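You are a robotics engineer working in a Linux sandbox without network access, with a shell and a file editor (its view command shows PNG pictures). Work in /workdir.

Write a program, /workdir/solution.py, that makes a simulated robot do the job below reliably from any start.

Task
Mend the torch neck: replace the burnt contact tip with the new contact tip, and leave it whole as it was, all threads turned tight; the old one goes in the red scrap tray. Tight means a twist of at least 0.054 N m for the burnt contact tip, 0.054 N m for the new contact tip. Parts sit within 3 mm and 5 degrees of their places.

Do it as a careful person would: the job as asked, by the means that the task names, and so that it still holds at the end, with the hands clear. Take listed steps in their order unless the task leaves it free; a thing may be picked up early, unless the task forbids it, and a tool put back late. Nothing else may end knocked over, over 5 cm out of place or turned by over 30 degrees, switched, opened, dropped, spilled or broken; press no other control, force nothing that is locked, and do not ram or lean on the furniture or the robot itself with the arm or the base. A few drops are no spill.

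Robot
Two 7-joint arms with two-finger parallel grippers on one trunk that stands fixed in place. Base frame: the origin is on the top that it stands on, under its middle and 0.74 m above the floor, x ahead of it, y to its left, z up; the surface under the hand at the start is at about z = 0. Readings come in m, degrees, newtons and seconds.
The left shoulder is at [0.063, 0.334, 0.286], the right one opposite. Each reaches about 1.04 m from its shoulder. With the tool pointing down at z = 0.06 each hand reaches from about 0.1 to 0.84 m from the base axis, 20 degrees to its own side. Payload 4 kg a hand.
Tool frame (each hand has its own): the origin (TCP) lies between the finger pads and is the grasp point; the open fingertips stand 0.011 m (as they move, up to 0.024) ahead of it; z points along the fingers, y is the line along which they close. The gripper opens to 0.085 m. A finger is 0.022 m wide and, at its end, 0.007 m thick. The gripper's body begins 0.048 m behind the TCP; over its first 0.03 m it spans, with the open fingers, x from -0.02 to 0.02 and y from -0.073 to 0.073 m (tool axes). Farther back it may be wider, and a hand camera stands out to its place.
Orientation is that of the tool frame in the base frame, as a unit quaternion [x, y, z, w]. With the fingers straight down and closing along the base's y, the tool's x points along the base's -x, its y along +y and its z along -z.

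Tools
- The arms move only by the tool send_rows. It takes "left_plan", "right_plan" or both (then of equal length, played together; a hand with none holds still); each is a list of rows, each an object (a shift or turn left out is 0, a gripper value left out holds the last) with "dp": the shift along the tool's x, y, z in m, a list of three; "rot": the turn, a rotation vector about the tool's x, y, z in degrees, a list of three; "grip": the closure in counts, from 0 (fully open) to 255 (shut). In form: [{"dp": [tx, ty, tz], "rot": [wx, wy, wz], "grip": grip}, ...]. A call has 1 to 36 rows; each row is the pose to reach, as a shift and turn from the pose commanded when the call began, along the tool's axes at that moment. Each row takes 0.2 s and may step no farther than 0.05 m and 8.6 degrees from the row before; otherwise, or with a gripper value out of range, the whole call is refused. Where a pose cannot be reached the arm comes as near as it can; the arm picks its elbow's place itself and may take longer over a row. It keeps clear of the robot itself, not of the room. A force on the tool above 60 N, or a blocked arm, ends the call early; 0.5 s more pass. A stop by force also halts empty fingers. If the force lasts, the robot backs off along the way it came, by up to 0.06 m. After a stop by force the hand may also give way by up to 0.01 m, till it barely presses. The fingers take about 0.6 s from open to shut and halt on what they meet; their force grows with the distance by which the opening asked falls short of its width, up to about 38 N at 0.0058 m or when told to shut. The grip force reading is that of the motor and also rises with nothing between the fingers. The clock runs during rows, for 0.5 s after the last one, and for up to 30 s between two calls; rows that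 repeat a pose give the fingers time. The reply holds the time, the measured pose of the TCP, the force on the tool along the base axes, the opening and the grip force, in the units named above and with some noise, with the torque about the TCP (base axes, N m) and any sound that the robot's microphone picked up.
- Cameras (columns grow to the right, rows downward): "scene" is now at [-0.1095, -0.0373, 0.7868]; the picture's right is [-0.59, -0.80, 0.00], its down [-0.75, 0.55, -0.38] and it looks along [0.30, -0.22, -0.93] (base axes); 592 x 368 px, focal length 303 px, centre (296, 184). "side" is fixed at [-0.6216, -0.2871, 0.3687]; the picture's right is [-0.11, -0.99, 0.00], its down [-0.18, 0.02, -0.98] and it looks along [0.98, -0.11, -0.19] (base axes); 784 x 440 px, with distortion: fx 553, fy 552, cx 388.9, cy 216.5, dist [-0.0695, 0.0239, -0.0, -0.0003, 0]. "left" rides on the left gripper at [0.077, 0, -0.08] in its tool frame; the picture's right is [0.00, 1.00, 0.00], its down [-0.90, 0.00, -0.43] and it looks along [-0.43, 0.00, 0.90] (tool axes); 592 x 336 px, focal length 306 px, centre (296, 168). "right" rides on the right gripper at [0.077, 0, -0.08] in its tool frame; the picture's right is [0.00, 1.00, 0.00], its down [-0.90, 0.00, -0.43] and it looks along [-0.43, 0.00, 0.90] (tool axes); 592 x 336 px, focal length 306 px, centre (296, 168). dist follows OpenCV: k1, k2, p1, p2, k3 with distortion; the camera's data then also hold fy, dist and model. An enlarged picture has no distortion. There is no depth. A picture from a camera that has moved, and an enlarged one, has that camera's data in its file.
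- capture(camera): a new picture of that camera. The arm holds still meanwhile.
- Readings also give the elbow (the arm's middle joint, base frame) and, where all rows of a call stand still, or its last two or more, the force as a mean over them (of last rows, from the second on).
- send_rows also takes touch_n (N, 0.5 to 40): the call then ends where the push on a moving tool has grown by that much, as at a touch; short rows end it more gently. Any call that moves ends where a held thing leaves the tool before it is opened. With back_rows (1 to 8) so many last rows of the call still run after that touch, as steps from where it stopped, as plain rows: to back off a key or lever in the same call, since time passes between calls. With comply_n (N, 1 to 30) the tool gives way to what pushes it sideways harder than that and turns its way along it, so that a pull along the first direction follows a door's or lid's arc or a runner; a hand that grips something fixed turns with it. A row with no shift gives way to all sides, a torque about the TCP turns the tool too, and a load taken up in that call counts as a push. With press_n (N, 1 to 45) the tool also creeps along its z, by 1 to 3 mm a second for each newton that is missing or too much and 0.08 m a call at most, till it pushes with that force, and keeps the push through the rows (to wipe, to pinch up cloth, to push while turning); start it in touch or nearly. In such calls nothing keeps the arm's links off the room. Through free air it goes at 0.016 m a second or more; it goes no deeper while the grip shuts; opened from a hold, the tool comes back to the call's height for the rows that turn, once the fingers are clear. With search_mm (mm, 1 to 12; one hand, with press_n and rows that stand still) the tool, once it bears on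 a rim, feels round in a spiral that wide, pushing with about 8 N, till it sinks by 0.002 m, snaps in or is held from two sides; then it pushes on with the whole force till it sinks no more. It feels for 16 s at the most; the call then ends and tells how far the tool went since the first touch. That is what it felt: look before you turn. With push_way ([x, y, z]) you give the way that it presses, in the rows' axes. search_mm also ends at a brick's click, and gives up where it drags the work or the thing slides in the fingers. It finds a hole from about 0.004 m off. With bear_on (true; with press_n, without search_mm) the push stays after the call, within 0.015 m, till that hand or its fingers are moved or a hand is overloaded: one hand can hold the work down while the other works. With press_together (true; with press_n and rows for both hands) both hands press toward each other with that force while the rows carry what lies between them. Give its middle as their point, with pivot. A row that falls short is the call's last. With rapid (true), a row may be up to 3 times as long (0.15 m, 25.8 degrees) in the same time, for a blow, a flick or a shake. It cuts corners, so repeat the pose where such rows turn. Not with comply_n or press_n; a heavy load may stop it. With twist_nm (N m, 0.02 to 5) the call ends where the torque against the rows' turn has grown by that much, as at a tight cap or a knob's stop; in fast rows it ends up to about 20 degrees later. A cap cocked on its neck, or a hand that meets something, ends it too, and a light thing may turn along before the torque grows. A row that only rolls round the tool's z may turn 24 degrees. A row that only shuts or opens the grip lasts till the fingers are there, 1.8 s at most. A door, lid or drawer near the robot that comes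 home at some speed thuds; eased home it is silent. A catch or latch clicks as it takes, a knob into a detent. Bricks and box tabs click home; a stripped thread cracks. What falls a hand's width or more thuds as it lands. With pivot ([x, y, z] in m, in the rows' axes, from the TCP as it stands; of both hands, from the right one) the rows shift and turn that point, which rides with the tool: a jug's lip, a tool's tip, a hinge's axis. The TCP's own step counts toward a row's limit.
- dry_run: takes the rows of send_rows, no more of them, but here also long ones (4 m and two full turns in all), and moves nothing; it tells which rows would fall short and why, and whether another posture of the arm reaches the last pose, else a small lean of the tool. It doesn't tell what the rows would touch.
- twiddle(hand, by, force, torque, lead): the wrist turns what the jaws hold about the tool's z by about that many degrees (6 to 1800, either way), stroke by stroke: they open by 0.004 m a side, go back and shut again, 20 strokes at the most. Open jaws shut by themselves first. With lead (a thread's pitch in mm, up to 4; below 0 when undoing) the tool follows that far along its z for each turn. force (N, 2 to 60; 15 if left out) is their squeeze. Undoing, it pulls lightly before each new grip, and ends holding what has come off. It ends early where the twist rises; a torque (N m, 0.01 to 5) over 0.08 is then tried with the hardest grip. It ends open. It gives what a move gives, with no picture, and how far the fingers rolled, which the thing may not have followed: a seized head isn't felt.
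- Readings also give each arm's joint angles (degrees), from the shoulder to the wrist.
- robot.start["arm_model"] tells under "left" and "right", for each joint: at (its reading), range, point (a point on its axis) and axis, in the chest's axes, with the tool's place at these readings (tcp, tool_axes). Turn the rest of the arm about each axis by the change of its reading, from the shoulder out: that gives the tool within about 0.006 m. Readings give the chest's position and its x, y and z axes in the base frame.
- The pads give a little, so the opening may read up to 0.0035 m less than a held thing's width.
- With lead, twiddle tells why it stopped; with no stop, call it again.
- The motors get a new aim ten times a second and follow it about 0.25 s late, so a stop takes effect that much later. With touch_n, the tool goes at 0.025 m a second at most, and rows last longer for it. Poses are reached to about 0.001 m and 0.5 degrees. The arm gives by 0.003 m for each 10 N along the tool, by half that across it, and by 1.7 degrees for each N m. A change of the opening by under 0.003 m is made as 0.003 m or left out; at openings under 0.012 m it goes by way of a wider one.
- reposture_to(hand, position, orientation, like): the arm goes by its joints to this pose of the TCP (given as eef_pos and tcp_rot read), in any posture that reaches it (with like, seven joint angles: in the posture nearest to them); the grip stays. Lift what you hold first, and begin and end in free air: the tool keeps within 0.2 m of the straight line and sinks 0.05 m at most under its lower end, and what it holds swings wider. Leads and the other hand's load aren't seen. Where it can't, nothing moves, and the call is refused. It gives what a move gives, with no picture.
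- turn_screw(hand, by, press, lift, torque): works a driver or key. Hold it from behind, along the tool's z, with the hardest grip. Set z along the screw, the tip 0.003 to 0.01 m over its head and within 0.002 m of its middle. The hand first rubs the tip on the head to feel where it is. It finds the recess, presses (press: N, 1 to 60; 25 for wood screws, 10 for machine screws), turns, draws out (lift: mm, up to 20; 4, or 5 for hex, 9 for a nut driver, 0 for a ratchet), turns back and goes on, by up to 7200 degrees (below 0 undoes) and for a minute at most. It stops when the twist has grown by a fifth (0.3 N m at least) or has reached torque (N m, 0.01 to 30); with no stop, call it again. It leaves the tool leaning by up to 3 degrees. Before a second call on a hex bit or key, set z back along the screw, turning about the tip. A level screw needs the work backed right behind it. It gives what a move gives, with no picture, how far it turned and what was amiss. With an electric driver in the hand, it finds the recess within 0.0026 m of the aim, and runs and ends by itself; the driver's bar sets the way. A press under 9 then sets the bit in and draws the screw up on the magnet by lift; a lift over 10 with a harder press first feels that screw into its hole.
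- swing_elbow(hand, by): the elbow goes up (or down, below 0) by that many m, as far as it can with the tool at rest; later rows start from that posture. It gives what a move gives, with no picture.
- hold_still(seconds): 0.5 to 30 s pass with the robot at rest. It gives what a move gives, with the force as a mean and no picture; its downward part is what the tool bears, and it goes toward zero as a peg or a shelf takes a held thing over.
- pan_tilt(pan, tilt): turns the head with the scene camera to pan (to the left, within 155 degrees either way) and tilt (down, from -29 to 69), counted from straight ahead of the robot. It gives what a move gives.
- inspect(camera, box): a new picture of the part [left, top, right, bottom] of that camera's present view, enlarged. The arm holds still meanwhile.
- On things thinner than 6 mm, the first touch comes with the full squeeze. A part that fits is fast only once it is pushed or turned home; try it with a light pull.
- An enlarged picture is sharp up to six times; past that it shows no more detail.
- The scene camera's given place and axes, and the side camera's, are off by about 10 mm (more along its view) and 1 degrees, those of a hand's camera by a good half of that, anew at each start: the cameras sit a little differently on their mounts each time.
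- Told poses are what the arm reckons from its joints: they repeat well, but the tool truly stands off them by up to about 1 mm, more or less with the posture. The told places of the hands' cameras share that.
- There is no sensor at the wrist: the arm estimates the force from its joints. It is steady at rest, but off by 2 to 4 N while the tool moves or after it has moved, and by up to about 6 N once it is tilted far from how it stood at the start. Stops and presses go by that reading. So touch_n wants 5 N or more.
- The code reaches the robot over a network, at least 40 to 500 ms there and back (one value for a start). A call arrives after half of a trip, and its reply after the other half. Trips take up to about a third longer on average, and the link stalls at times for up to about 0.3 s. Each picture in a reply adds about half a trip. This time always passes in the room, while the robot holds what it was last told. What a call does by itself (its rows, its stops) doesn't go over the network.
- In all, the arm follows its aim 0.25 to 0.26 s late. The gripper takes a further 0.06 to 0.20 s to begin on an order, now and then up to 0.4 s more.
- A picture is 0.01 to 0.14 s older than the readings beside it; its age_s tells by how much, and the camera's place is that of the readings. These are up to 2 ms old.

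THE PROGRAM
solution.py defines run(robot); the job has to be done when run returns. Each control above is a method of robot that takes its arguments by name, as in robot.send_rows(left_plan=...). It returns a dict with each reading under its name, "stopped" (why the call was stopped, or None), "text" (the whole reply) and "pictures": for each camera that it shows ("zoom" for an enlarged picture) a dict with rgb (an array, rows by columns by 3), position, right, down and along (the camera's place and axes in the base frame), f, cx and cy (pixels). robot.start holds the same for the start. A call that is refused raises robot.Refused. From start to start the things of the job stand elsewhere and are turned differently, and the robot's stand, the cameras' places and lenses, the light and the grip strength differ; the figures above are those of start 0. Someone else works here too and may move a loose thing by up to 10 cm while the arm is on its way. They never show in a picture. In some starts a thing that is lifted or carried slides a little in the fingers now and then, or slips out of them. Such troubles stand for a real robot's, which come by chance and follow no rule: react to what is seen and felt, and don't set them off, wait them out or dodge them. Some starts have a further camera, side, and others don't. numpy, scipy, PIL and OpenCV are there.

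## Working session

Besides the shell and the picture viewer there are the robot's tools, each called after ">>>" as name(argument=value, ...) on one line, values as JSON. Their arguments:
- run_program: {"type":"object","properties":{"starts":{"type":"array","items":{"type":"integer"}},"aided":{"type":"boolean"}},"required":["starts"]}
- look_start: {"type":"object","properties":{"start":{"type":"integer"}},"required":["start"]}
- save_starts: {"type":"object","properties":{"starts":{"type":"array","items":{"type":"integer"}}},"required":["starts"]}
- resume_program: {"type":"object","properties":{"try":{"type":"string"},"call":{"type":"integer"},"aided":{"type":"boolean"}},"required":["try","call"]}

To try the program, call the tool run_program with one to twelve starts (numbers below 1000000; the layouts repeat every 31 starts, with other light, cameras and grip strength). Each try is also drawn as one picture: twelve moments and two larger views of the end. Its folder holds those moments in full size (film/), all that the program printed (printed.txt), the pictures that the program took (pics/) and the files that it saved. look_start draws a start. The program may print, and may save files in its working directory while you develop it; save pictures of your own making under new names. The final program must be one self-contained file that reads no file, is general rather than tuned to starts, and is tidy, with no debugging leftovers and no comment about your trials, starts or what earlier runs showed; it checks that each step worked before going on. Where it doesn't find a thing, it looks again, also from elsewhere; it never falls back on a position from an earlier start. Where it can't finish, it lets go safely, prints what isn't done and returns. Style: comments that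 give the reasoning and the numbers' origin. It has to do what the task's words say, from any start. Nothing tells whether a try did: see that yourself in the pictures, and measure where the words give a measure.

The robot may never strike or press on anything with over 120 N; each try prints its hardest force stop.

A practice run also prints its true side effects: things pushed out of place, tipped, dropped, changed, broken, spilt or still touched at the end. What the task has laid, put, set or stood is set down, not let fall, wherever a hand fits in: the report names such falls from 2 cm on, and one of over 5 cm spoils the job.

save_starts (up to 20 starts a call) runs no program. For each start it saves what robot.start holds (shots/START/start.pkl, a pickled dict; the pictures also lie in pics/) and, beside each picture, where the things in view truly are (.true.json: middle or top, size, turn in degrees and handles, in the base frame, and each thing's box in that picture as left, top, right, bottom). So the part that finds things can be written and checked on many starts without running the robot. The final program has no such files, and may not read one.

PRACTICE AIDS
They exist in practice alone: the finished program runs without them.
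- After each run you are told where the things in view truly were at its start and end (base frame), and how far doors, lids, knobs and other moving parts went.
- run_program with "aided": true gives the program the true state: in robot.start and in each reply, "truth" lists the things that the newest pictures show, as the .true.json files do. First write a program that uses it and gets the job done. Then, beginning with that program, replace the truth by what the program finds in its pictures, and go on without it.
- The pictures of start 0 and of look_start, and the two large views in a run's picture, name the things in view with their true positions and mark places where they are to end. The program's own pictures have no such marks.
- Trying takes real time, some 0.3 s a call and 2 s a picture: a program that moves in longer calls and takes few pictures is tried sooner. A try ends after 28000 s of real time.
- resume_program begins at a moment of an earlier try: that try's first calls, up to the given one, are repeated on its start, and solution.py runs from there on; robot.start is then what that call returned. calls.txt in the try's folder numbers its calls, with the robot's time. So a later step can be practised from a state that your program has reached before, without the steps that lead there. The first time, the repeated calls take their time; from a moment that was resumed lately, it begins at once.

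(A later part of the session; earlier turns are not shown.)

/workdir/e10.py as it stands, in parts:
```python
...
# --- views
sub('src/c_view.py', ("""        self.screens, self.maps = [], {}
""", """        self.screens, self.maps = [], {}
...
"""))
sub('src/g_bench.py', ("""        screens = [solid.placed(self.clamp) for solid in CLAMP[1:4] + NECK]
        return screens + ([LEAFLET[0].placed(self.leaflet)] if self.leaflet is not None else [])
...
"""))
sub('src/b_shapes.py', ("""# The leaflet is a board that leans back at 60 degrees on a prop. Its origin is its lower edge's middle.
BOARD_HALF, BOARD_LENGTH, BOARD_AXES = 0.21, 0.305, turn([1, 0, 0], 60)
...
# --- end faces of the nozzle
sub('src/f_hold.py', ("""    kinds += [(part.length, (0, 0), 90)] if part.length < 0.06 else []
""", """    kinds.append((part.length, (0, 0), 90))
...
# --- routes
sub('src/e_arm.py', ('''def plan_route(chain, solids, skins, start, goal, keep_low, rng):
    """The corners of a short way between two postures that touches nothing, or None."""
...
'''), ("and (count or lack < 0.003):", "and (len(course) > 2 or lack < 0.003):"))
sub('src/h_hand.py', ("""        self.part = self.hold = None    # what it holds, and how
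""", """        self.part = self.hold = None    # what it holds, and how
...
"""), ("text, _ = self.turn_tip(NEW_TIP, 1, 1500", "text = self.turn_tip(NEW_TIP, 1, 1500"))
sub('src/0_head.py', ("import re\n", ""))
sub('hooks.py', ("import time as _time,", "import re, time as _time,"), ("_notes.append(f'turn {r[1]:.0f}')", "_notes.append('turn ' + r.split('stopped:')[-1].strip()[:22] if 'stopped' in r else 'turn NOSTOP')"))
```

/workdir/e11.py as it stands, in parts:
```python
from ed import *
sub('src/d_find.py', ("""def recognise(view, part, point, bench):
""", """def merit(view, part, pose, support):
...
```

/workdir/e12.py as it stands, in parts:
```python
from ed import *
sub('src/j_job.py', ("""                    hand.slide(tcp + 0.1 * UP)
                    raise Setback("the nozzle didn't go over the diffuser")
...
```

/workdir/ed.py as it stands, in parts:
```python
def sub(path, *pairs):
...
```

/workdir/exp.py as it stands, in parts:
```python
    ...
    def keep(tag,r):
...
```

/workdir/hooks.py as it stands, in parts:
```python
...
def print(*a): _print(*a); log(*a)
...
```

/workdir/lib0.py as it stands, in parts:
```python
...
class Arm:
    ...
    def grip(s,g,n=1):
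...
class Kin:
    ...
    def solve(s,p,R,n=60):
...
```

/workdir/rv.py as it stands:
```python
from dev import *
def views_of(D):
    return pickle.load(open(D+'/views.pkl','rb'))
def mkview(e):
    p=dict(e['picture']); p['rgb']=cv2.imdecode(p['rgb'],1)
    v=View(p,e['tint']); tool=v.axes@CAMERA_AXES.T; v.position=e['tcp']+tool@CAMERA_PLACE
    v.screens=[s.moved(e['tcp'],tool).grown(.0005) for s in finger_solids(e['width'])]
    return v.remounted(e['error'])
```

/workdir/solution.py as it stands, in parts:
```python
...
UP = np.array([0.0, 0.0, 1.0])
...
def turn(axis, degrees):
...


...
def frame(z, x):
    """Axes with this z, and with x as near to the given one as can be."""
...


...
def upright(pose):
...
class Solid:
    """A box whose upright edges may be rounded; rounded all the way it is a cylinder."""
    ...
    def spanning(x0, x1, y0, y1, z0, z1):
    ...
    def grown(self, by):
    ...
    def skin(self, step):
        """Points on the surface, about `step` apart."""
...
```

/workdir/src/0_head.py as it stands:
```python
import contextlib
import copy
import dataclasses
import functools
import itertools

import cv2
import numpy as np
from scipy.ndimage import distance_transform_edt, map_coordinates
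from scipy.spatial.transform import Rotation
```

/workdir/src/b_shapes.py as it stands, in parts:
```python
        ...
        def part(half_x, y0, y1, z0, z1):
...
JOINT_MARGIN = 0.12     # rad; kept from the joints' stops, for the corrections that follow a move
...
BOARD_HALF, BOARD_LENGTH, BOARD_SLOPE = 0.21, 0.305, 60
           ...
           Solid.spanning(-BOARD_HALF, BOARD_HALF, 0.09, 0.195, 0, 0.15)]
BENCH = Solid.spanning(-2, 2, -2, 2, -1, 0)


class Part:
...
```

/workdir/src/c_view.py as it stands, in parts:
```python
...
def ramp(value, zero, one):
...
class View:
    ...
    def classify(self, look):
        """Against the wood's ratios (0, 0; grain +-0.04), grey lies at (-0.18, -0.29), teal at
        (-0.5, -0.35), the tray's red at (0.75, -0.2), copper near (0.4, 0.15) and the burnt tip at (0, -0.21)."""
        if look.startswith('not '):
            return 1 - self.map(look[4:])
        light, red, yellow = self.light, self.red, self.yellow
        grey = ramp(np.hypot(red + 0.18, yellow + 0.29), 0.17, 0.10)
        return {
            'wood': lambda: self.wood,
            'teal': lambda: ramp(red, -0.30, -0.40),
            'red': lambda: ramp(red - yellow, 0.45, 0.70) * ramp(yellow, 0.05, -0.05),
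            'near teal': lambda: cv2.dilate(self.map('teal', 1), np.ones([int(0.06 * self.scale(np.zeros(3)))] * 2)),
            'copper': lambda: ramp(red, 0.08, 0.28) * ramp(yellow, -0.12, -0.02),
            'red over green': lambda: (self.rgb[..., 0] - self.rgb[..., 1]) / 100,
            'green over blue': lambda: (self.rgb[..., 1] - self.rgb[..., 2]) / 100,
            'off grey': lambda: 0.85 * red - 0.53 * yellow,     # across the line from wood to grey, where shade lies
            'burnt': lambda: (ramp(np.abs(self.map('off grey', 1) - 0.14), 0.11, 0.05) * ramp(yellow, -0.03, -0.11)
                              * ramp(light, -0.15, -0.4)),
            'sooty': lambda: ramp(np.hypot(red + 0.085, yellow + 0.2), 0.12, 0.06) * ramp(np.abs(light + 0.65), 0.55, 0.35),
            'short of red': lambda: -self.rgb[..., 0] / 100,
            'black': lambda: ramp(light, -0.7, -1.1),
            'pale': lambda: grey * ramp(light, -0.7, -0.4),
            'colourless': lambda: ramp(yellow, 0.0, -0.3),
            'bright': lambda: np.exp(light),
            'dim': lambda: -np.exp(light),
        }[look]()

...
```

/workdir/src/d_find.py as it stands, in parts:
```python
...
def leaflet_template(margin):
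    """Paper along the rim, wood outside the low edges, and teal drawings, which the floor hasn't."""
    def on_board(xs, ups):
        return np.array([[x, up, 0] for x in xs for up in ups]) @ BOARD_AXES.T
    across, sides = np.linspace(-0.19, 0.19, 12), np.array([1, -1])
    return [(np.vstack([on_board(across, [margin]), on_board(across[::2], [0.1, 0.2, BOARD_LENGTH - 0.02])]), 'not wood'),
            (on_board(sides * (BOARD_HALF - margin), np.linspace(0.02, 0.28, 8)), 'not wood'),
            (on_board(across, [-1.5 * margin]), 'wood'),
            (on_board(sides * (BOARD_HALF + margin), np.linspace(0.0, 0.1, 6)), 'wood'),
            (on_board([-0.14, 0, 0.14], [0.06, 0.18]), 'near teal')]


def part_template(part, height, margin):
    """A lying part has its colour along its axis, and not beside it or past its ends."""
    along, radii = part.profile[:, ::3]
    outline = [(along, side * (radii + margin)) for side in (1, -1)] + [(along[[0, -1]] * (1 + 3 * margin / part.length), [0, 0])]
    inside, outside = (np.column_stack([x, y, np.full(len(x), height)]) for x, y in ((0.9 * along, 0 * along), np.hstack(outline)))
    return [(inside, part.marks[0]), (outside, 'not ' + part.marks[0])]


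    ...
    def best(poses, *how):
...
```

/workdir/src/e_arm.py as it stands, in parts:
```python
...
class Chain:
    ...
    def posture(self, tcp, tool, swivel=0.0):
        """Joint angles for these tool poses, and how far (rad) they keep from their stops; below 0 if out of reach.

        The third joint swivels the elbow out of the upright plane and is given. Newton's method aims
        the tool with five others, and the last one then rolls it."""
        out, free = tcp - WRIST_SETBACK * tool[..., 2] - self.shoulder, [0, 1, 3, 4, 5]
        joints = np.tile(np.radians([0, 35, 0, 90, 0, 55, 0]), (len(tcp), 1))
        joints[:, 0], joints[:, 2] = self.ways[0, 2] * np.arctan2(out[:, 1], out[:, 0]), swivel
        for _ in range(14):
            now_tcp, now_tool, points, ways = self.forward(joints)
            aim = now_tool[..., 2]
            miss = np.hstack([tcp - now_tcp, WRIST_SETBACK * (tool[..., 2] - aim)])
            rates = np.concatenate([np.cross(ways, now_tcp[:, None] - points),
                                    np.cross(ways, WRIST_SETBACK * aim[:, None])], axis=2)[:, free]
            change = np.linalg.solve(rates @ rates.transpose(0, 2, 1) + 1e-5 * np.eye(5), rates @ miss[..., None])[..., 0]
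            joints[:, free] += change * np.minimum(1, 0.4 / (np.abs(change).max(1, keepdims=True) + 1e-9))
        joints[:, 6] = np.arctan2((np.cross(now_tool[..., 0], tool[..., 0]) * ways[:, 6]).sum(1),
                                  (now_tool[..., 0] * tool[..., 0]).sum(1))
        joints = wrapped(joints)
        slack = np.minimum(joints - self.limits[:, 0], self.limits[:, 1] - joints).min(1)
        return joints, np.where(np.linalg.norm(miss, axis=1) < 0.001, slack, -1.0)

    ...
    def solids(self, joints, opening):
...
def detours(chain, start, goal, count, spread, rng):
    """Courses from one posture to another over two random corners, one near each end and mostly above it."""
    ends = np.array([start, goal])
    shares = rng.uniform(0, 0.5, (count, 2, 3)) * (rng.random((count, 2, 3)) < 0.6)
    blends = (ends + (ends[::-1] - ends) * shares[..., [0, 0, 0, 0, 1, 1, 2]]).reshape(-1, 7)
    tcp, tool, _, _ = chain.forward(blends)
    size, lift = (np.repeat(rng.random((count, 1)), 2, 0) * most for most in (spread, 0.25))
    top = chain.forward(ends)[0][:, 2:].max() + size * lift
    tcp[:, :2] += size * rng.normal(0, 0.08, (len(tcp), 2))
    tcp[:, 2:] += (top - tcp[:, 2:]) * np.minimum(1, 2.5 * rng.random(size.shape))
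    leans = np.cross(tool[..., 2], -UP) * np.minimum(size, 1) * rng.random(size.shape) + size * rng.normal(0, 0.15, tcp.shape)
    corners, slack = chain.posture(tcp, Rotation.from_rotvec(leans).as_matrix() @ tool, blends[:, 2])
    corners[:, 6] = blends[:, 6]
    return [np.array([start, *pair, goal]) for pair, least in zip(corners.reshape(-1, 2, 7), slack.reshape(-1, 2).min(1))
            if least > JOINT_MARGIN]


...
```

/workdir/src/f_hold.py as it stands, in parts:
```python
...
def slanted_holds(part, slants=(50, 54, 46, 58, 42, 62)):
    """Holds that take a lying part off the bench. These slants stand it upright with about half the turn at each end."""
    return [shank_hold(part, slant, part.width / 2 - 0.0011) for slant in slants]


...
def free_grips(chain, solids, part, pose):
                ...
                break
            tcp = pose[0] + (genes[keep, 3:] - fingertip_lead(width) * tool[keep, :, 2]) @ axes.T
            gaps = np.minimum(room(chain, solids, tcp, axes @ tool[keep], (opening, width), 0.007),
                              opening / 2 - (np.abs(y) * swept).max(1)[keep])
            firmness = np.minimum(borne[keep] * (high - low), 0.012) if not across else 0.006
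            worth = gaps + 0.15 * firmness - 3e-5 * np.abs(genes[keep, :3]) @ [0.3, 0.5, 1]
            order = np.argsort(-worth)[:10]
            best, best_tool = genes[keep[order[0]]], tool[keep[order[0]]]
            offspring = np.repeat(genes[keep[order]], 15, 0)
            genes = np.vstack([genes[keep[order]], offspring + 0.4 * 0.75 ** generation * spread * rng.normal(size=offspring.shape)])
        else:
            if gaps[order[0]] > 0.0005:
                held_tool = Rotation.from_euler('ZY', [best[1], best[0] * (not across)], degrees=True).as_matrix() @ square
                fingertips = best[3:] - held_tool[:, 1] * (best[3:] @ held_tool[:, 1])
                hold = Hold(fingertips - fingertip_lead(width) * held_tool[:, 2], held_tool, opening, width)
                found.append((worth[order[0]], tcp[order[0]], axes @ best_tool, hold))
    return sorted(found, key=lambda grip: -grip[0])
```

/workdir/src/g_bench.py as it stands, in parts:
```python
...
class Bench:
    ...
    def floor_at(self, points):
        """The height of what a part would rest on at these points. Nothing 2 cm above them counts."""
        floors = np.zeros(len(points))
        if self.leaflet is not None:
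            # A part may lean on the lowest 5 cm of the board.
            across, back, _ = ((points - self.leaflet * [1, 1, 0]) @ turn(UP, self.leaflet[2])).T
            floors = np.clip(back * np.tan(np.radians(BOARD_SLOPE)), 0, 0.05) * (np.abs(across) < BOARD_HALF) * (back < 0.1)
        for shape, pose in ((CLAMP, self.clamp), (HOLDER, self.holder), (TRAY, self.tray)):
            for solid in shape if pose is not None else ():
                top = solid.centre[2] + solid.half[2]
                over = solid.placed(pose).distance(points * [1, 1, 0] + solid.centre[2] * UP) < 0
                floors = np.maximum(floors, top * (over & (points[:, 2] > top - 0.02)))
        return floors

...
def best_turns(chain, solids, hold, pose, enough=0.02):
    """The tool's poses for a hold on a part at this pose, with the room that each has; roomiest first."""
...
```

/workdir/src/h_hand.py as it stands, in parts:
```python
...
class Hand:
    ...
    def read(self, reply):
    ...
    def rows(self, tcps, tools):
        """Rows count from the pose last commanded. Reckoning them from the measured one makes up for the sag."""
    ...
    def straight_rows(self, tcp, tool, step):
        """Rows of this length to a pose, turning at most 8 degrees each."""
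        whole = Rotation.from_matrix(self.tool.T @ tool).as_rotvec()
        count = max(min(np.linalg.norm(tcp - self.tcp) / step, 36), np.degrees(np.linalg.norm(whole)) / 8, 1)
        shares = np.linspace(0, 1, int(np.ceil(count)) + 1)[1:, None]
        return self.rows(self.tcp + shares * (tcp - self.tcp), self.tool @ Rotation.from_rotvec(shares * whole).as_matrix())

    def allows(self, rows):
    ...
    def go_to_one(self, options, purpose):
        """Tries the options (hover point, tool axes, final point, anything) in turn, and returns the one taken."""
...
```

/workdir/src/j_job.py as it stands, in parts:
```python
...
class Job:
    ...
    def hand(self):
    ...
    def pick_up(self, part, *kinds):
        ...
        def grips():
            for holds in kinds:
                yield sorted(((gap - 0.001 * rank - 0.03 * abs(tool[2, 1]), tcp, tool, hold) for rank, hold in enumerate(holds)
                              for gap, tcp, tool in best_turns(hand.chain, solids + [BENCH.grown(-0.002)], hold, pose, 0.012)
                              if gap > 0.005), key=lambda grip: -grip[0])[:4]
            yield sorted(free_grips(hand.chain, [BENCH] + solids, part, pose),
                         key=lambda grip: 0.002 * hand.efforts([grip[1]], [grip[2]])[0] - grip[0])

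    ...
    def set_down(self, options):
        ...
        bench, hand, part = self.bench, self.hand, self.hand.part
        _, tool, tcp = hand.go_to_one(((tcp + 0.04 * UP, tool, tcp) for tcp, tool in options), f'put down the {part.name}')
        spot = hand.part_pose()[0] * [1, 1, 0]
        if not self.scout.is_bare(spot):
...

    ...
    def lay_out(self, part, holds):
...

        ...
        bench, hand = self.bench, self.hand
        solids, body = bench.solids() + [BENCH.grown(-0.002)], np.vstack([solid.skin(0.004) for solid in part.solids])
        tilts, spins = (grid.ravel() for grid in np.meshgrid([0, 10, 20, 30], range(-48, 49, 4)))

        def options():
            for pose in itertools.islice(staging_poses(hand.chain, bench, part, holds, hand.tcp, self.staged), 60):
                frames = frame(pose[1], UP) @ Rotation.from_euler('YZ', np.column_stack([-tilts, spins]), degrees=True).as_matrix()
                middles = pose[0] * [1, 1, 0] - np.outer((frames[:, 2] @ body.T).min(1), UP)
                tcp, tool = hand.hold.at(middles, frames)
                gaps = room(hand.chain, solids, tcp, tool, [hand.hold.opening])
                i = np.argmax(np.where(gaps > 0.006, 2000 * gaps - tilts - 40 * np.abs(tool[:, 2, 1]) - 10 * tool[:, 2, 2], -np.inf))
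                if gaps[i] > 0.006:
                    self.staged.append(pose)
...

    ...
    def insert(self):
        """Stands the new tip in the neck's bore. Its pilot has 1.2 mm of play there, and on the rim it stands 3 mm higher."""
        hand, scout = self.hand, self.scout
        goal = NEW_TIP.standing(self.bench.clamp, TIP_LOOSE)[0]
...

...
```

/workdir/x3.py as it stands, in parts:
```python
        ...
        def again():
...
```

```bash
cd /workdir; cat > e13.py <<'E'
from ed import *
open('src/0_head.py','w').write('''"""Replaces the burnt contact tip of a welding torch neck that stands upright in a clamp.

The nozzle is a push fit over the tip, so the order is: pull the nozzle off and stand it aside, unscrew the burnt
tip and lay it in the red tray, screw the new tip in, and push the nozzle home again.

The head's camera finds things roughly. The camera of the working hand, calibrated on the clamp, then measures them
to a fraction of a millimetre by fitting their outlines. Every move is planned round a model of the bench, and every
step is checked by sight or by feel and begun again if it went wrong. Lengths are in metres, in the base frame.
"""
''' + open('src_bak48/0_head.py').read())
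sub('src/c_view.py',
 ('''            'sooty': lambda: ramp(np.hypot(red + 0.085, yellow + 0.2), 0.12, 0.06) * ramp(np.abs(light + 0.65), 0.55, 0.35),
''','''            'sooty': lambda: (ramp(np.hypot(red + 0.085, yellow + 0.2), 0.12, 0.06)
                              * ramp(np.abs(light + 0.65), 0.55, 0.35)),
'''),
 ('''        """Against the wood's ratios (0, 0; grain +-0.04), grey lies at (-0.18, -0.29), teal at
        (-0.5, -0.35), the tray's red at (0.75, -0.2), copper near (0.4, 0.15) and the burnt tip at (0, -0.21)."""
''','''        """Against the wood's ratios (0, 0; grain +-0.04), grey lies at (-0.18, -0.29), teal at (-0.5, -0.35),
        the tray's red at (0.75, -0.2), copper near (0.4, 0.15), the burnt tip at (0, -0.21) and the nozzle's
        soot at (-0.085, -0.2)."""
'''))
sub('src/d_find.py',
 ('''    return [(np.vstack([on_board(across, [margin]), on_board(across[::2], [0.1, 0.2, BOARD_LENGTH - 0.02])]), 'not wood'),
''','''    paper = np.vstack([on_board(across, [margin]), on_board(across[::2], [0.1, 0.2, BOARD_LENGTH - 0.02])])
    return [(paper, 'not wood'),
'''),
 ('''    outline = [(along, side * (radii + margin)) for side in (1, -1)] + [(along[[0, -1]] * (1 + 3 * margin / part.length), [0, 0])]
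    inside, outside = (np.column_stack([x, y, np.full(len(x), height)]) for x, y in ((0.9 * along, 0 * along), np.hstack(outline)))
''','''    past_ends = along[[0, -1]] * (1 + 3 * margin / part.length)
    outline = np.hstack([(along, radii + margin), (along, -radii - margin), (past_ends, [0, 0])])
    inside, outside = (np.column_stack([x, y, np.full(len(x), height)]) for x, y in ((0.9 * along, 0 * along), outline))
'''))
sub('src/e_arm.py',
 ('''            change = np.linalg.solve(rates @ rates.transpose(0, 2, 1) + 1e-5 * np.eye(5), rates @ miss[..., None])[..., 0]
''','''            damped = rates @ rates.transpose(0, 2, 1) + 1e-5 * np.eye(5)
            change = np.linalg.solve(damped, rates @ miss[..., None])[..., 0]
'''),
 ('''    leans = np.cross(tool[..., 2], -UP) * np.minimum(size, 1) * rng.random(size.shape) + size * rng.normal(0, 0.15, tcp.shape)
''','''    leans = np.cross(tool[..., 2], -UP) * np.minimum(size, 1) * rng.random(size.shape)
    leans += size * rng.normal(0, 0.15, tcp.shape)
'''),
 ('''    return [np.array([start, *pair, goal]) for pair, least in zip(corners.reshape(-1, 2, 7), slack.reshape(-1, 2).min(1))
            if least > JOINT_MARGIN]
''','''    pairs = corners.reshape(-1, 2, 7)[slack.reshape(-1, 2).min(1) > JOINT_MARGIN]
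    return [np.array([start, *pair, goal]) for pair in pairs]
'''))
sub('src/f_hold.py',
 ('''    """Holds that take a lying part off the bench. These slants stand it upright with about half the turn at each end."""
''','''    """Holds that take a lying part off the bench. With these slants the hand leans about as far there as it
    does when the part is upright."""
'''),
 ('''            offspring = np.repeat(genes[keep[order]], 15, 0)
            genes = np.vstack([genes[keep[order]], offspring + 0.4 * 0.75 ** generation * spread * rng.normal(size=offspring.shape)])
''','''            offspring = np.repeat(genes[keep[order]], 15, 0)
            offspring += 0.4 * 0.75 ** generation * spread * rng.normal(size=offspring.shape)
            genes = np.vstack([genes[keep[order]], offspring])
'''),
 ('''                held_tool = Rotation.from_euler('ZY', [best[1], best[0] * (not across)], degrees=True).as_matrix() @ square
''','''                held_tool = turn(UP, best[1]) @ turn([0, 1, 0], best[0] * (not across)) @ square
'''))
sub('src/g_bench.py',
 ('''            floors = np.clip(back * np.tan(np.radians(BOARD_SLOPE)), 0, 0.05) * (np.abs(across) < BOARD_HALF) * (back < 0.1)
''','''            on_board = (np.abs(across) < BOARD_HALF) & (back < 0.1)
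            floors = np.clip(back * np.tan(np.radians(BOARD_SLOPE)), 0, 0.05) * on_board
'''))
sub('src/h_hand.py',
 ('''        return self.rows(self.tcp + shares * (tcp - self.tcp), self.tool @ Rotation.from_rotvec(shares * whole).as_matrix())
''','''        tools = self.tool @ Rotation.from_rotvec(shares * whole).as_matrix()
        return self.rows(self.tcp + shares * (tcp - self.tcp), tools)
'''))
sub('src/j_job.py',
 ('''                yield sorted(((gap - 0.001 * rank - 0.03 * abs(tool[2, 1]), tcp, tool, hold) for rank, hold in enumerate(holds)
                              for gap, tcp, tool in best_turns(hand.chain, solids + [BENCH.grown(-0.002)], hold, pose, 0.012)
                              if gap > 0.005), key=lambda grip: -grip[0])[:4]
''','''                # Room counts most, then the holds' own order, then level jaws.
                roomy = [(gap - 0.001 * rank - 0.03 * abs(tool[2, 1]), tcp, tool, hold)
                         for rank, hold in enumerate(holds)
                         for gap, tcp, tool in best_turns(hand.chain, solids + [LOW_BENCH], hold, pose, 0.012)
                         if gap > 0.005]
                yield sorted(roomy, key=lambda grip: -grip[0])[:4]
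'''),
 ('''        _, tool, tcp = hand.go_to_one(((tcp + 0.04 * UP, tool, tcp) for tcp, tool in options), f'put down the {part.name}')
''','''        approaches = ((tcp + 0.04 * UP, tool, tcp) for tcp, tool in options)
        _, tool, tcp = hand.go_to_one(approaches, f'put down the {part.name}')
'''),
 ('''        solids, body = bench.solids() + [BENCH.grown(-0.002)], np.vstack([solid.skin(0.004) for solid in part.solids])
        tilts, spins = (grid.ravel() for grid in np.meshgrid([0, 10, 20, 30], range(-48, 49, 4)))
''','''        solids, body = bench.solids() + [LOW_BENCH], np.vstack([solid.skin(0.004) for solid in part.solids])
        tilts, spins = (grid.ravel() for grid in np.meshgrid([0, 10, 20, 30], range(-48, 49, 4)))
        variants = Rotation.from_euler('YZ', np.column_stack([-tilts, spins]), degrees=True).as_matrix()
'''),
 ('''                frames = frame(pose[1], UP) @ Rotation.from_euler('YZ', np.column_stack([-tilts, spins]), degrees=True).as_matrix()
''','''                frames = frame(pose[1], UP) @ variants
'''),
 ('''                i = np.argmax(np.where(gaps > 0.006, 2000 * gaps - tilts - 40 * np.abs(tool[:, 2, 1]) - 10 * tool[:, 2, 2], -np.inf))
''','''                # In degrees of tilt: 1 mm of room is worth 2, and level jaws and steep fingers count too.
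                worth = 2000 * gaps - tilts - 40 * np.abs(tool[:, 2, 1]) - 10 * tool[:, 2, 2]
                i = np.argmax(np.where(gaps > 0.006, worth, -np.inf))
'''),
 ('''        """Stands the new tip in the neck's bore. Its pilot has 1.2 mm of play there, and on the rim it stands 3 mm higher."""
''','''        """Stands the new tip in the neck's bore, where its pilot has 1.2 mm of play. On the rim it is 3 mm higher."""
'''))
sub('src/b_shapes.py',
 ('''BENCH = Solid.spanning(-2, 2, -2, 2, -1, 0)
''','''BENCH = Solid.spanning(-2, 2, -2, 2, -1, 0)
LOW_BENCH = BENCH.grown(-0.002)     # for grips on lying parts, which take the fingertips to 1 mm from the top
'''))
E
python3 e13.py; sh mk.sh; awk 'length > 120 {print FILENAME":"FNR": "length}' src/*.py; python3 - <<'E'
import numpy as np
from scipy.spatial.transform import Rotation
from solution import turn, UP
print(np.abs(Rotation.from_euler('ZY',[20,33],degrees=True).as_matrix()-turn(UP,20)@turn([0,1,0],33)).max())
E
cat fake.py | head -60
```

```text
1.1102230246251565e-16
from t11 import *
import io,contextlib as cl_
class Fake:
    class Refused(Exception): pass
    def __init__(s,start,K):
        s.start,s.K=start,K; s.q=np.radians(start['left_joint angles']); s.w=.085; s.job=None; s.legs=0; s.dist=0
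        s.tcp,s.tool=(x[0] for x in K.forward(s.q)[:2])
    def reply(s,stopped=None,text=''):
        return {'stopped':stopped,'text':text,'left_eef_pos':list(s.tcp),'left_tcp_rot':list(Rotation.from_matrix(s.tool).as_quat()),'left_joint angles':list(np.degrees(s.q)),'left_gripper_width':s.w}
    def hold_still(s,seconds): return s.reply()
    def reposture_to(s,hand,position,orientation,like):
        s.dist+=np.abs(np.radians(like)-s.q).max(); s.legs+=1
        s.q=np.radians(like); s.tcp=np.array(position); s.tool=Rotation.from_quat(orientation).as_matrix(); return s.reply()
    def ends(s,plan):
        return np.array([s.tcp+s.tool@r.get('dp',[0,0,0]) for r in plan]),np.array([s.tool@Rotation.from_rotvec(r.get('rot',[0,0,0]),degrees=True).as_matrix() for r in plan])
    def dry_run(s,left_plan):
        q,sl=s.K.posture(*s.ends(left_plan),s.q[2]); return {'text':'every row is in reach' if sl.min()>0 else 'no'}
    def send_rows(s,left_plan,**o):
        assert len(left_plan)<=36
        if 'grip' in left_plan[-1]:
            g=left_plan[-1]['grip']; s.w=.085*(1-g/255) if g<255 else s.next_w; return s.reply()
        P,R=s.ends(left_plan); s.tcp,s.tool=P[-1],R[-1]; st=None; h=s.job.hand
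        if 'touch_n' in o and h.part:
            h.tcp,h.tool=s.tcp,s.tool; pose=h.part_pose(); low=min(x.skin(.003)[:,2].min() for x in h.part.solids_at(pose))
            fl=s.job.bench.floor_at(pose[0][None]*[1,1,0])[0] if not s.job.bench.over_neck(pose) else {NOZZLE:NOZZLE_SEAT}.get(h.part,TIP_LOOSE)
            if low<fl: s.tcp=s.tcp+(fl-low)*UP; st='touch'
        q,sl=s.K.posture(s.tcp[None],s.tool[None],s.q[2])
        if sl[0]<0: print('   !! slide out of reach',np.degrees(q[0]).round())
        s.q=q[0]; return s.reply(st)
    def twiddle(s,hand,by,lead,**o):
        s.tool=s.tool@turn(UP,by); q,sl=s.K.posture(s.tcp[None],s.tool[None],s.q[2]); s.q=q[0]; s.spans.append(by)
        return s.reply(None,'fingers rolled: 100 stopped: come off its thread rose to the torque')
def simulate(s,tip=None,seed=0,verbose=False,prepare=None):
    rng=np.random.default_rng(seed); K,b=bench_of(s); st=pickle.load(open(f'shots/{s%31}/start.pkl','rb'))
    robot=Fake(st,K); robot.spans=[]; job=Job(robot); robot.job=job; sc=job.scout; job.bench=sc.bench=b; sc.hand=hand=Hand(robot,'left',b); notes=[]
    true={NEW_TIP:tip or tips[s],NOZZLE:NOZZLE.standing(b.clamp,NOZZLE_SEAT),OLD_TIP:OLD_TIP.standing(b.clamp,TIP_SEAT)}
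    b.parts[NOZZLE]=true[NOZZLE]; b.parts[OLD_TIP]=true[OLD_TIP]
    class V: 
        def __init__(v): v.position=hand.tcp+hand.tool@CAMERA_PLACE
    def locate(part):
        b.forget(part)
        if not b.over_neck(true[part]): hand.look_at(true[part][0]*[1,1,0],.22)
        b.parts[part]=true[part]; sc.sightings[part]=[V()]
    sc.locate=locate; sc.look_again=lambda p:None; sc.measure_hold=lambda:None; sc.is_bare=lambda p:True; sc.neck_offset=lambda *a:np.zeros(3)
    sc.tray_holds=lambda p:(hand.look_at(b.tray*[1,1,0],.22),True)[1]
    sc.check_tray=lambda *a:b.tray
    hand.overview=lambda **k:None; globals()['find_tray']=lambda v:b.tray; Job.scrap_old_tip.__globals__['find_tray']=lambda v:b.tray
    def rise(part,last): b.parts[part]=part.standing(b.clamp,part.seat); return 0.
    sc.rise_on_neck=rise
    g=hand.grasp
    def grasp(part,hold):
        robot.next_w=hold.width; notes.append(f'{part.name[:3]}{hold.slant:.0f}'); return g(part,hold)
    hand.grasp=grasp
    r=hand.release
    def release():
        part,pose=hand.part,hand.part_pose(); r()
        if not b.over_neck(pose) and not (part is NOZZLE and upright(pose)):
            if part is NEW_TIP: notes.append(f'@{pose[0][0]:.2f},{pose[0][1]:.2f},h{bearing(pose[1]):.0f},t{angle_between(pose[1],UP)-98:.0f}')
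            pose=part.lying(pose[0]+rng.normal(0,.004,3),bearing(pose[1])+rng.normal(0,6),b.floor_at)
        elif part is NOZZLE and not b.over_neck(pose): notes.append(f'@{pose[0][0]:.2f},{pose[0][1]:.2f}')
```

```bash
cd /workdir; export OMP_NUM_THREADS=1 OPENBLAS_NUM_THREADS=1; head -30 t37.py; (time timeout 500 python3 t37.py) 2>&1 | tail -15 | cut -c1-200
```

```text
from rv import *
import re,os
from multiprocessing import Pool
from t36 import bench_of
def share(view,part,pose):
    pts=np.vstack([(piece+piece.mean(0))/2 for piece in part.silhouette(pose)[1]])
    px=view.project(pose[0]+pts@any_frame(pose[1]).T)
    return np.nanmean(np.max([view.sample(l,px) for l in part.marks],axis=0))
NAMES={OLD_TIP:'burnt contact tip',NEW_TIP:'new contact tip',NOZZLE:'torch nozzle'}
def one(D):
    out=[]
    try: b=bench_of(D)
    except IndexError: return out
    V=views_of(D); L=open(D+'/log.txt').read().split('\n')
    # which part was being located at each call
    cur=None; what={}
    for l in L:
        m=re.match(r'> (\w+) ?(.*)',l)
        if m:
            if m.group(1)=='locate': cur=m.group(2)
            elif m.group(1) not in ('look_at','scene_views'): cur=None
        m=re.match(r'  \[(\d+)\] inspect left',l)
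        if m and cur: what[int(m.group(1))]=cur
    for e in V:
        if e['n'] not in what: continue
        part=[p for p in NAMES if p.name==what[e['n']]][0]
        T=e['truth'].get(NAMES[part]); 
        v=mkview(e); v.screens+=b.standing_screens()
        c=np.array(T['centre']) if T else np.full(3,9.)
        near=np.linalg.norm(v.project(c)-v.size/2)<.6*part.length*v.scale(c) and c[2]>0
time 0.4729344729344728
bur 16 good
  missed [('030_start73', 127), ('042_start122', 149), ('042_start122', 214)]
  false []
new 105 good
  missed []
  false []
noz 14 good
  missed [('030_start81', 268)]
  false []

real	1m25.269s
user	2m46.343s
sys	0m0.565s
```

>>> run_program(starts=[179,180,181,182,183,184,185,186,187,188,189,190], aided=true)

```text
start 179: the program ran to its end; ended at 564 s after 214 calls; force stops 0; side effects: none; picture: runs/049_start179/film.png
truly, at the start (base frame, m): new contact tip middle [0.097, -0.1, 0.018], turned -157.0 degrees; torch nozzle middle [0.11, -0.055, 0.103], turned 90.0 degrees; scrap top [0.194, 0.092, 0.004], turned 85.0 degrees
truly, at the end (base frame, m): gas diffuser middle [0.11, -0.055, 0.091], turned 90.0 degrees; new contact tip middle [0.11, -0.055, 0.119], turned -18.0 degrees; torch nozzle middle [0.11, -0.055, 0.103], turned 88.0 degrees; burnt contact tip middle [0.179, 0.075, 0.012], turned 136.0 degrees; scrap top [0.194, 0.092, 0.004], turned 85.0 degrees; red scrap tray middle [0.194, 0.092, 0.013], turned 85.0 degrees; clamp bar middle [0.04, -0.51, 0.007], turned 88.0 degrees; leaflet middle [-0.218, 0.035, 0.133], turned 84.0 degrees; star knob middle [0.04, -0.435, 0.016], turned 90.0 degrees; leaflet middle [-0.289, -0.805, 0.133], turned 90.0 degrees; long square tube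 middle [0.05, -1.01, 0.015], turned 178.0 degrees
![156] the left tool went since the first touch: [0.0014, 0.0011, -0.0003]
The torch neck is mended.
END 563.7 s 214 calls 0 refused; cpu 21 | leaf [ 75. 818.] -10.4 tray [-1.  3.] holder [ 0. -1.] turn it has come off its th laid neck [ 0.2  0.4 -0. ] rise new 5.0 turn the twist at the wrist rise new 1.0 rise noz 0.6

start 180: the program ran to its end; ended at 536 s after 230 calls; force stops 0; side effects: none; picture: runs/049_start180/film.png
truly, at the start (base frame, m): new contact tip middle [0.139, -0.137, 0.018], turned -101.0 degrees; torch nozzle middle [0.11, -0.155, 0.103], turned 90.0 degrees; scrap top [0.123, 0.146, 0.004], turned 103.0 degrees
truly, at the end (base frame, m): gas diffuser middle [0.11, -0.155, 0.091], turned 90.0 degrees; new contact tip middle [0.11, -0.155, 0.119], turned 49.0 degrees; torch nozzle middle [0.11, -0.155, 0.103], turned 90.0 degrees; scrap top [0.123, 0.146, 0.004], turned 103.0 degrees; clamp bar middle [0.04, -0.61, 0.007], turned 88.0 degrees; star knob middle [0.04, -0.535, 0.016], turned 90.0 degrees; red scrap tray middle [0.123, 0.146, 0.013], turned 103.0 degrees; leaflet middle [-0.213, 0.051, 0.133], turned 80.0 degrees
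The torch neck is mended.
END 536.1 s 230 calls 0 refused; cpu 20 | leaf [10. -4.] -1.2 tray [ 0. -4.] holder [ 1. -1.] turn it has come off its th laid neck [-0.  -0.3  0. ] rise new 5.5 turn the twist at the wrist rise new 1.1 rise noz 0.8

start 181: the program ran to its end; ended at 524 s after 224 calls; force stops 0; side effects: none; picture: runs/049_start181/film.png
truly, at the start (base frame, m): new contact tip middle [0.188, -0.029, 0.008], turned 64.0 degrees; torch nozzle middle [0.11, -0.155, 0.103], turned 90.0 degrees; scrap top [0.043, 0.156, 0.004], turned 72.0 degrees
truly, at the end (base frame, m): new contact tip middle [0.11, -0.155, 0.119], turned 4.0 degrees; torch nozzle middle [0.11, -0.155, 0.103], turned 88.0 degrees; scrap top [0.043, 0.156, 0.004], turned 72.0 degrees; clamp bar middle [0.04, -0.61, 0.007], turned 88.0 degrees; star knob middle [0.04, -0.535, 0.016], turned 90.0 degrees; red scrap tray middle [0.043, 0.156, 0.013], turned 72.0 degrees; leaflet middle [-0.22, 0.093, 0.133], turned 73.0 degrees
Setback: the new contact tip slipped out of the fingers
The torch neck is mended.
END 523.6 s 224 calls 0 refused; cpu 19 | leaf [ 3. -2.] -0.8 tray [-1.  0.] holder [ 1. -2.] turn it has come off its th laid neck [ 0.1  0.2 -0. ] rise new 4.7 turn the twist at the wrist rise new 0.3 rise noz 0.0

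start 182: the program ran to its end; ended at 517 s after 217 calls; force stops 0; side effects: none; picture: runs/049_start182/film.png
truly, at the start (base frame, m): new contact tip middle [0.099, 0.011, 0.008], turned -18.0 degrees; torch nozzle middle [0.11, -0.105, 0.103], turned 90.0 degrees; scrap top [0.007, 0.174, 0.004], turned 90.0 degrees
truly, at the end (base frame, m): new contact tip middle [0.11, -0.105, 0.119], turned 98.0 degrees; torch nozzle middle [0.11, -0.105, 0.103], turned 93.0 degrees; clamp bar middle [0.04, -0.56, 0.007], turned 88.0 degrees; leaflet middle [-0.179, 0.016, 0.133], turned 84.0 degrees; star knob middle [0.04, -0.485, 0.016], turned 90.0 degrees; red scrap tray middle [0.007, 0.175, 0.013], turned 90.0 degrees; leaflet middle [-0.289, -0.855, 0.133], turned 90.0 degrees
The torch neck is mended.
END 516.7 s 216 calls 1 refused; cpu 18 | leaf [114. 859.] -7.6 tray [1. 1.] holder [ 0. -1.] turn it has come off its th laid neck [-0.2  0.2 -0. ] rise new 5.9 turn the twist at the wrist rise new 1.2 rise noz 0.5

start 183: the program ran to its end; ended at 542 s after 203 calls; force stops 0; side effects: none; picture: runs/049_start183/film.png
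truly, at the start (base frame, m): new contact tip middle [0.135, -0.036, 0.011], turned 17.0 degrees; torch nozzle middle [0.11, -0.205, 0.103], turned 90.0 degrees; scrap top [0.129, 0.169, 0.004], turned 95.0 degrees
truly, at the end (base frame, m): new contact tip middle [0.11, -0.205, 0.119], turned 53.0 degrees; torch nozzle middle [0.11, -0.205, 0.103], turned 90.0 degrees; scrap top [0.129, 0.169, 0.004], turned 95.0 degrees; clamp bar middle [0.04, -0.66, 0.007], turned 88.0 degrees; star knob middle [0.04, -0.585, 0.016], turned 90.0 degrees; leaflet middle [-0.185, -0.111, 0.133], turned 87.0 degrees
The torch neck is mended.
END 541.6 s 203 calls 0 refused; cpu 12 | leaf [27.  0.] -3.1 tray [-4. -4.] holder [-0. -1.] turn it has come off its th neck [-0.3  0.3 -0. ] rise new 5.7 turn the twist at the wrist rise new 1.3 rise noz 0.5

start 184: the program ran to its end; ended at 561 s after 228 calls; force stops 0; side effects: none; picture: runs/049_start184/film.png
truly, at the start (base frame, m): new contact tip middle [0.176, -0.364, 0.008], turned 50.0 degrees; torch nozzle middle [0.025, -0.18, 0.103], turned -45.0 degrees; scrap top [0.277, -0.398, 0.004], turned -58.0 degrees; leaflet middle [0.307, -0.148, 0.133], turned -47.0 degrees; red scrap tray middle [0.277, -0.398, 0.013], turned -58.0 degrees
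truly, at the end (base frame, m): new contact tip middle [0.025, -0.18, 0.119], turned -10.0 degrees; torch nozzle middle [0.025, -0.18, 0.103], turned -45.0 degrees; scrap top [0.277, -0.399, 0.004], turned -58.0 degrees; leaflet middle [0.307, -0.148, 0.133], turned -47.0 degrees; red scrap tray middle [0.277, -0.399, 0.013], turned -58.0 degrees
The torch neck is mended.
END 561.0 s 228 calls 0 refused; cpu 24 | leaf [-2.  2.] -0.2 tray [ 6. -0.] holder [2. 3.] turn it has come off its th laid neck [-0.  -0.4  0. ] rise new 5.4 turn the twist at the wrist rise new 0.3 rise noz 0.4

start 185: the program ran to its end; ended at 538 s after 211 calls; force stops 0; side effects: none; picture: runs/049_start185/film.png
truly, at the start (base frame, m): new contact tip middle [0.019, -0.177, 0.008], turned -55.0 degrees; torch nozzle middle [0.11, -0.155, 0.103], turned 90.0 degrees; scrap top [0.135, 0.168, 0.004], turned 68.0 degrees
truly, at the end (base frame, m): new contact tip middle [0.11, -0.155, 0.119], turned -21.0 degrees; torch nozzle middle [0.11, -0.155, 0.103], turned 85.0 degrees; scrap top [0.135, 0.167, 0.004], turned 68.0 degrees; clamp bar middle [0.04, -0.61, 0.007], turned 88.0 degrees; star knob middle [0.04, -0.535, 0.016], turned 90.0 degrees; leaflet middle [-0.178, 0.003, 0.133], turned 86.0 degrees; red scrap tray middle [0.135, 0.167, 0.013], turned 68.0 degrees
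The torch neck is mended.
END 537.9 s 211 calls 0 refused; cpu 17 | leaf [7. 2.] -0.4 tray [2. 2.] holder [ 2. -2.] turn it has come off its th laid neck [-0. -0.  0.] rise new 5.6 turn the twist at the wrist rise new 2.0 rise noz 0.8

start 186: the program ran to its end; ended at 608 s after 223 calls; force stops 0; side effects: none; picture: runs/049_start186/film.png
truly, at the start (base frame, m): new contact tip middle [0.113, -0.144, 0.008], turned -159.0 degrees; torch nozzle middle [0.025, -0.18, 0.103], turned -45.0 degrees; scrap top [0.205, -0.433, 0.004], turned -39.0 degrees; leaflet middle [0.355, -0.051, 0.133], turned -29.0 degrees; red scrap tray middle [0.205, -0.433, 0.013], turned -39.0 degrees
truly, at the end (base frame, m): new contact tip middle [0.025, -0.18, 0.119], turned 13.0 degrees; torch nozzle middle [0.025, -0.18, 0.103], turned -45.0 degrees; scrap top [0.205, -0.435, 0.004], turned -39.0 degrees; leaflet middle [0.355, -0.051, 0.133], turned -29.0 degrees; red scrap tray middle [0.205, -0.435, 0.013], turned -39.0 degrees
The torch neck is mended.
END 607.9 s 223 calls 0 refused; cpu 21 | leaf [14. -3.] 1.4 tray None holder [-0.  0.] turn it has come off its th laid neck [ 0.   0.4 -0. ] rise new 5.0 turn the twist at the wrist rise new 0.7 rise noz -0.1

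start 187: the program ran to its end; ended at 515 s after 210 calls; force stops 0; side effects: none; picture: runs/049_start187/film.png
truly, at the start (base frame, m): new contact tip middle [0.017, -0.12, 0.008], turned -90.0 degrees; torch nozzle middle [0.11, -0.155, 0.103], turned 90.0 degrees; scrap top [0.018, 0.151, 0.004], turned 108.0 degrees
truly, at the end (base frame, m): new contact tip middle [0.11, -0.155, 0.119], turned -22.0 degrees; torch nozzle middle [0.11, -0.155, 0.103], turned 95.0 degrees; scrap top [0.018, 0.151, 0.004], turned 108.0 degrees; clamp bar middle [0.04, -0.61, 0.007], turned 88.0 degrees; star knob middle [0.04, -0.535, 0.016], turned 90.0 degrees; leaflet middle [-0.194, -0.117, 0.133], turned 100.0 degrees; red scrap tray middle [0.018, 0.151, 0.013], turned 108.0 degrees
The torch neck is mended.
END 515.1 s 210 calls 0 refused; cpu 17 | leaf [ 2. -5.] -0.4 tray [-2. -1.] holder [ 1. -0.] turn it has come off its th laid neck [ 0.1  0.4 -0. ] rise new 5.5 turn the twist at the wrist rise new 1.4 rise noz 0.2

start 188: the program ran to its end; ended at 676 s after 234 calls; force stops 0; side effects: none; picture: runs/049_start188/film.png
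truly, at the start (base frame, m): new contact tip middle [0.075, -0.241, 0.008], turned -145.0 degrees; torch nozzle middle [0.025, -0.18, 0.103], turned -45.0 degrees; scrap top [0.311, -0.32, 0.004], turned -45.0 degrees; leaflet middle [0.32, 0.0, 0.133], turned -29.0 degrees; red scrap tray middle [0.311, -0.32, 0.013], turned -45.0 degrees
truly, at the end (base frame, m): gas diffuser middle [0.025, -0.18, 0.091], turned -45.0 degrees; new contact tip middle [0.025, -0.18, 0.119], turned -11.0 degrees; torch nozzle middle [0.025, -0.18, 0.103], turned -45.0 degrees; scrap top [0.311, -0.32, 0.004], turned -45.0 degrees; leaflet middle [0.32, 0.0, 0.133], turned -29.0 degrees; red scrap tray middle [0.311, -0.32, 0.013], turned -45.0 degrees
Setback: the new contact tip slipped out of the fingers
The torch neck is mended.
END 676.0 s 234 calls 0 refused; cpu 24 | leaf [-19.   1.] -3.2 tray [ 5. -0.] holder [0. 1.] turn it has come off its th neck [-0.  0. -0.] rise new 5.3 turn the twist at the wrist rise new 0.6 rise noz -0.2

start 189: the program ran to its end; ended at 618 s after 245 calls; force stops 0; side effects: none; picture: runs/049_start189/film.png
truly, at the start (base frame, m): new contact tip middle [0.049, -0.158, 0.018], turned 143.0 degrees; torch nozzle middle [0.025, -0.18, 0.103], turned -45.0 degrees; scrap top [0.264, -0.339, 0.004], turned -43.0 degrees; leaflet middle [0.351, -0.175, 0.133], turned -42.0 degrees; red scrap tray middle [0.264, -0.339, 0.013], turned -43.0 degrees
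truly, at the end (base frame, m): new contact tip middle [0.025, -0.18, 0.119], turned 15.0 degrees; torch nozzle middle [0.025, -0.18, 0.103], turned -45.0 degrees; leaflet middle [0.351, -0.175, 0.133], turned -42.0 degrees; red scrap tray middle [0.264, -0.339, 0.013], turned -43.0 degrees
![116] stopped (left hand): the held thing left the tool; the commanded pose is now the measured one
Setback: the new contact tip slipped out of the fingers
The torch neck is mended.
END 617.7 s 245 calls 0 refused; cpu 27 | leaf [ 15. -16.] -0.2 tray [ 8. -9.] holder [-1. -0.] turn it has come off its th laid neck [ 0.   0.2 -0. ] rise new 5.2 turn the twist at the wrist rise new 0.8 rise noz 0.1

start 190: the program ran to its end; ended at 525 s after 213 calls; force stops 0; side effects: none; picture: runs/049_start190/film.png
truly, at the start (base frame, m): new contact tip middle [0.189, -0.073, 0.008], turned -179.0 degrees; torch nozzle middle [0.11, -0.155, 0.103], turned 90.0 degrees; scrap top [0.047, 0.183, 0.004], turned 89.0 degrees
truly, at the end (base frame, m): new contact tip middle [0.11, -0.155, 0.119], turned -10.0 degrees; torch nozzle middle [0.11, -0.155, 0.103], turned 85.0 degrees; scrap top [0.047, 0.182, 0.004], turned 89.0 degrees; clamp bar middle [0.04, -0.61, 0.007], turned 88.0 degrees; star knob middle [0.04, -0.535, 0.016], turned 90.0 degrees; leaflet middle [-0.176, -0.068, 0.133], turned 90.0 degrees; red scrap tray middle [0.047, 0.182, 0.013], turned 89.0 degrees
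The torch neck is mended.
END 524.7 s 213 calls 0 refused; cpu 15 | leaf [8. 5.] -1.0 tray [-1.  1.] holder [ 0. -1.] turn it has come off its th laid neck [ 0.  -0.2  0. ] rise new 5.7 turn the twist at the wrist rise new 1.2 rise noz 0.7
```

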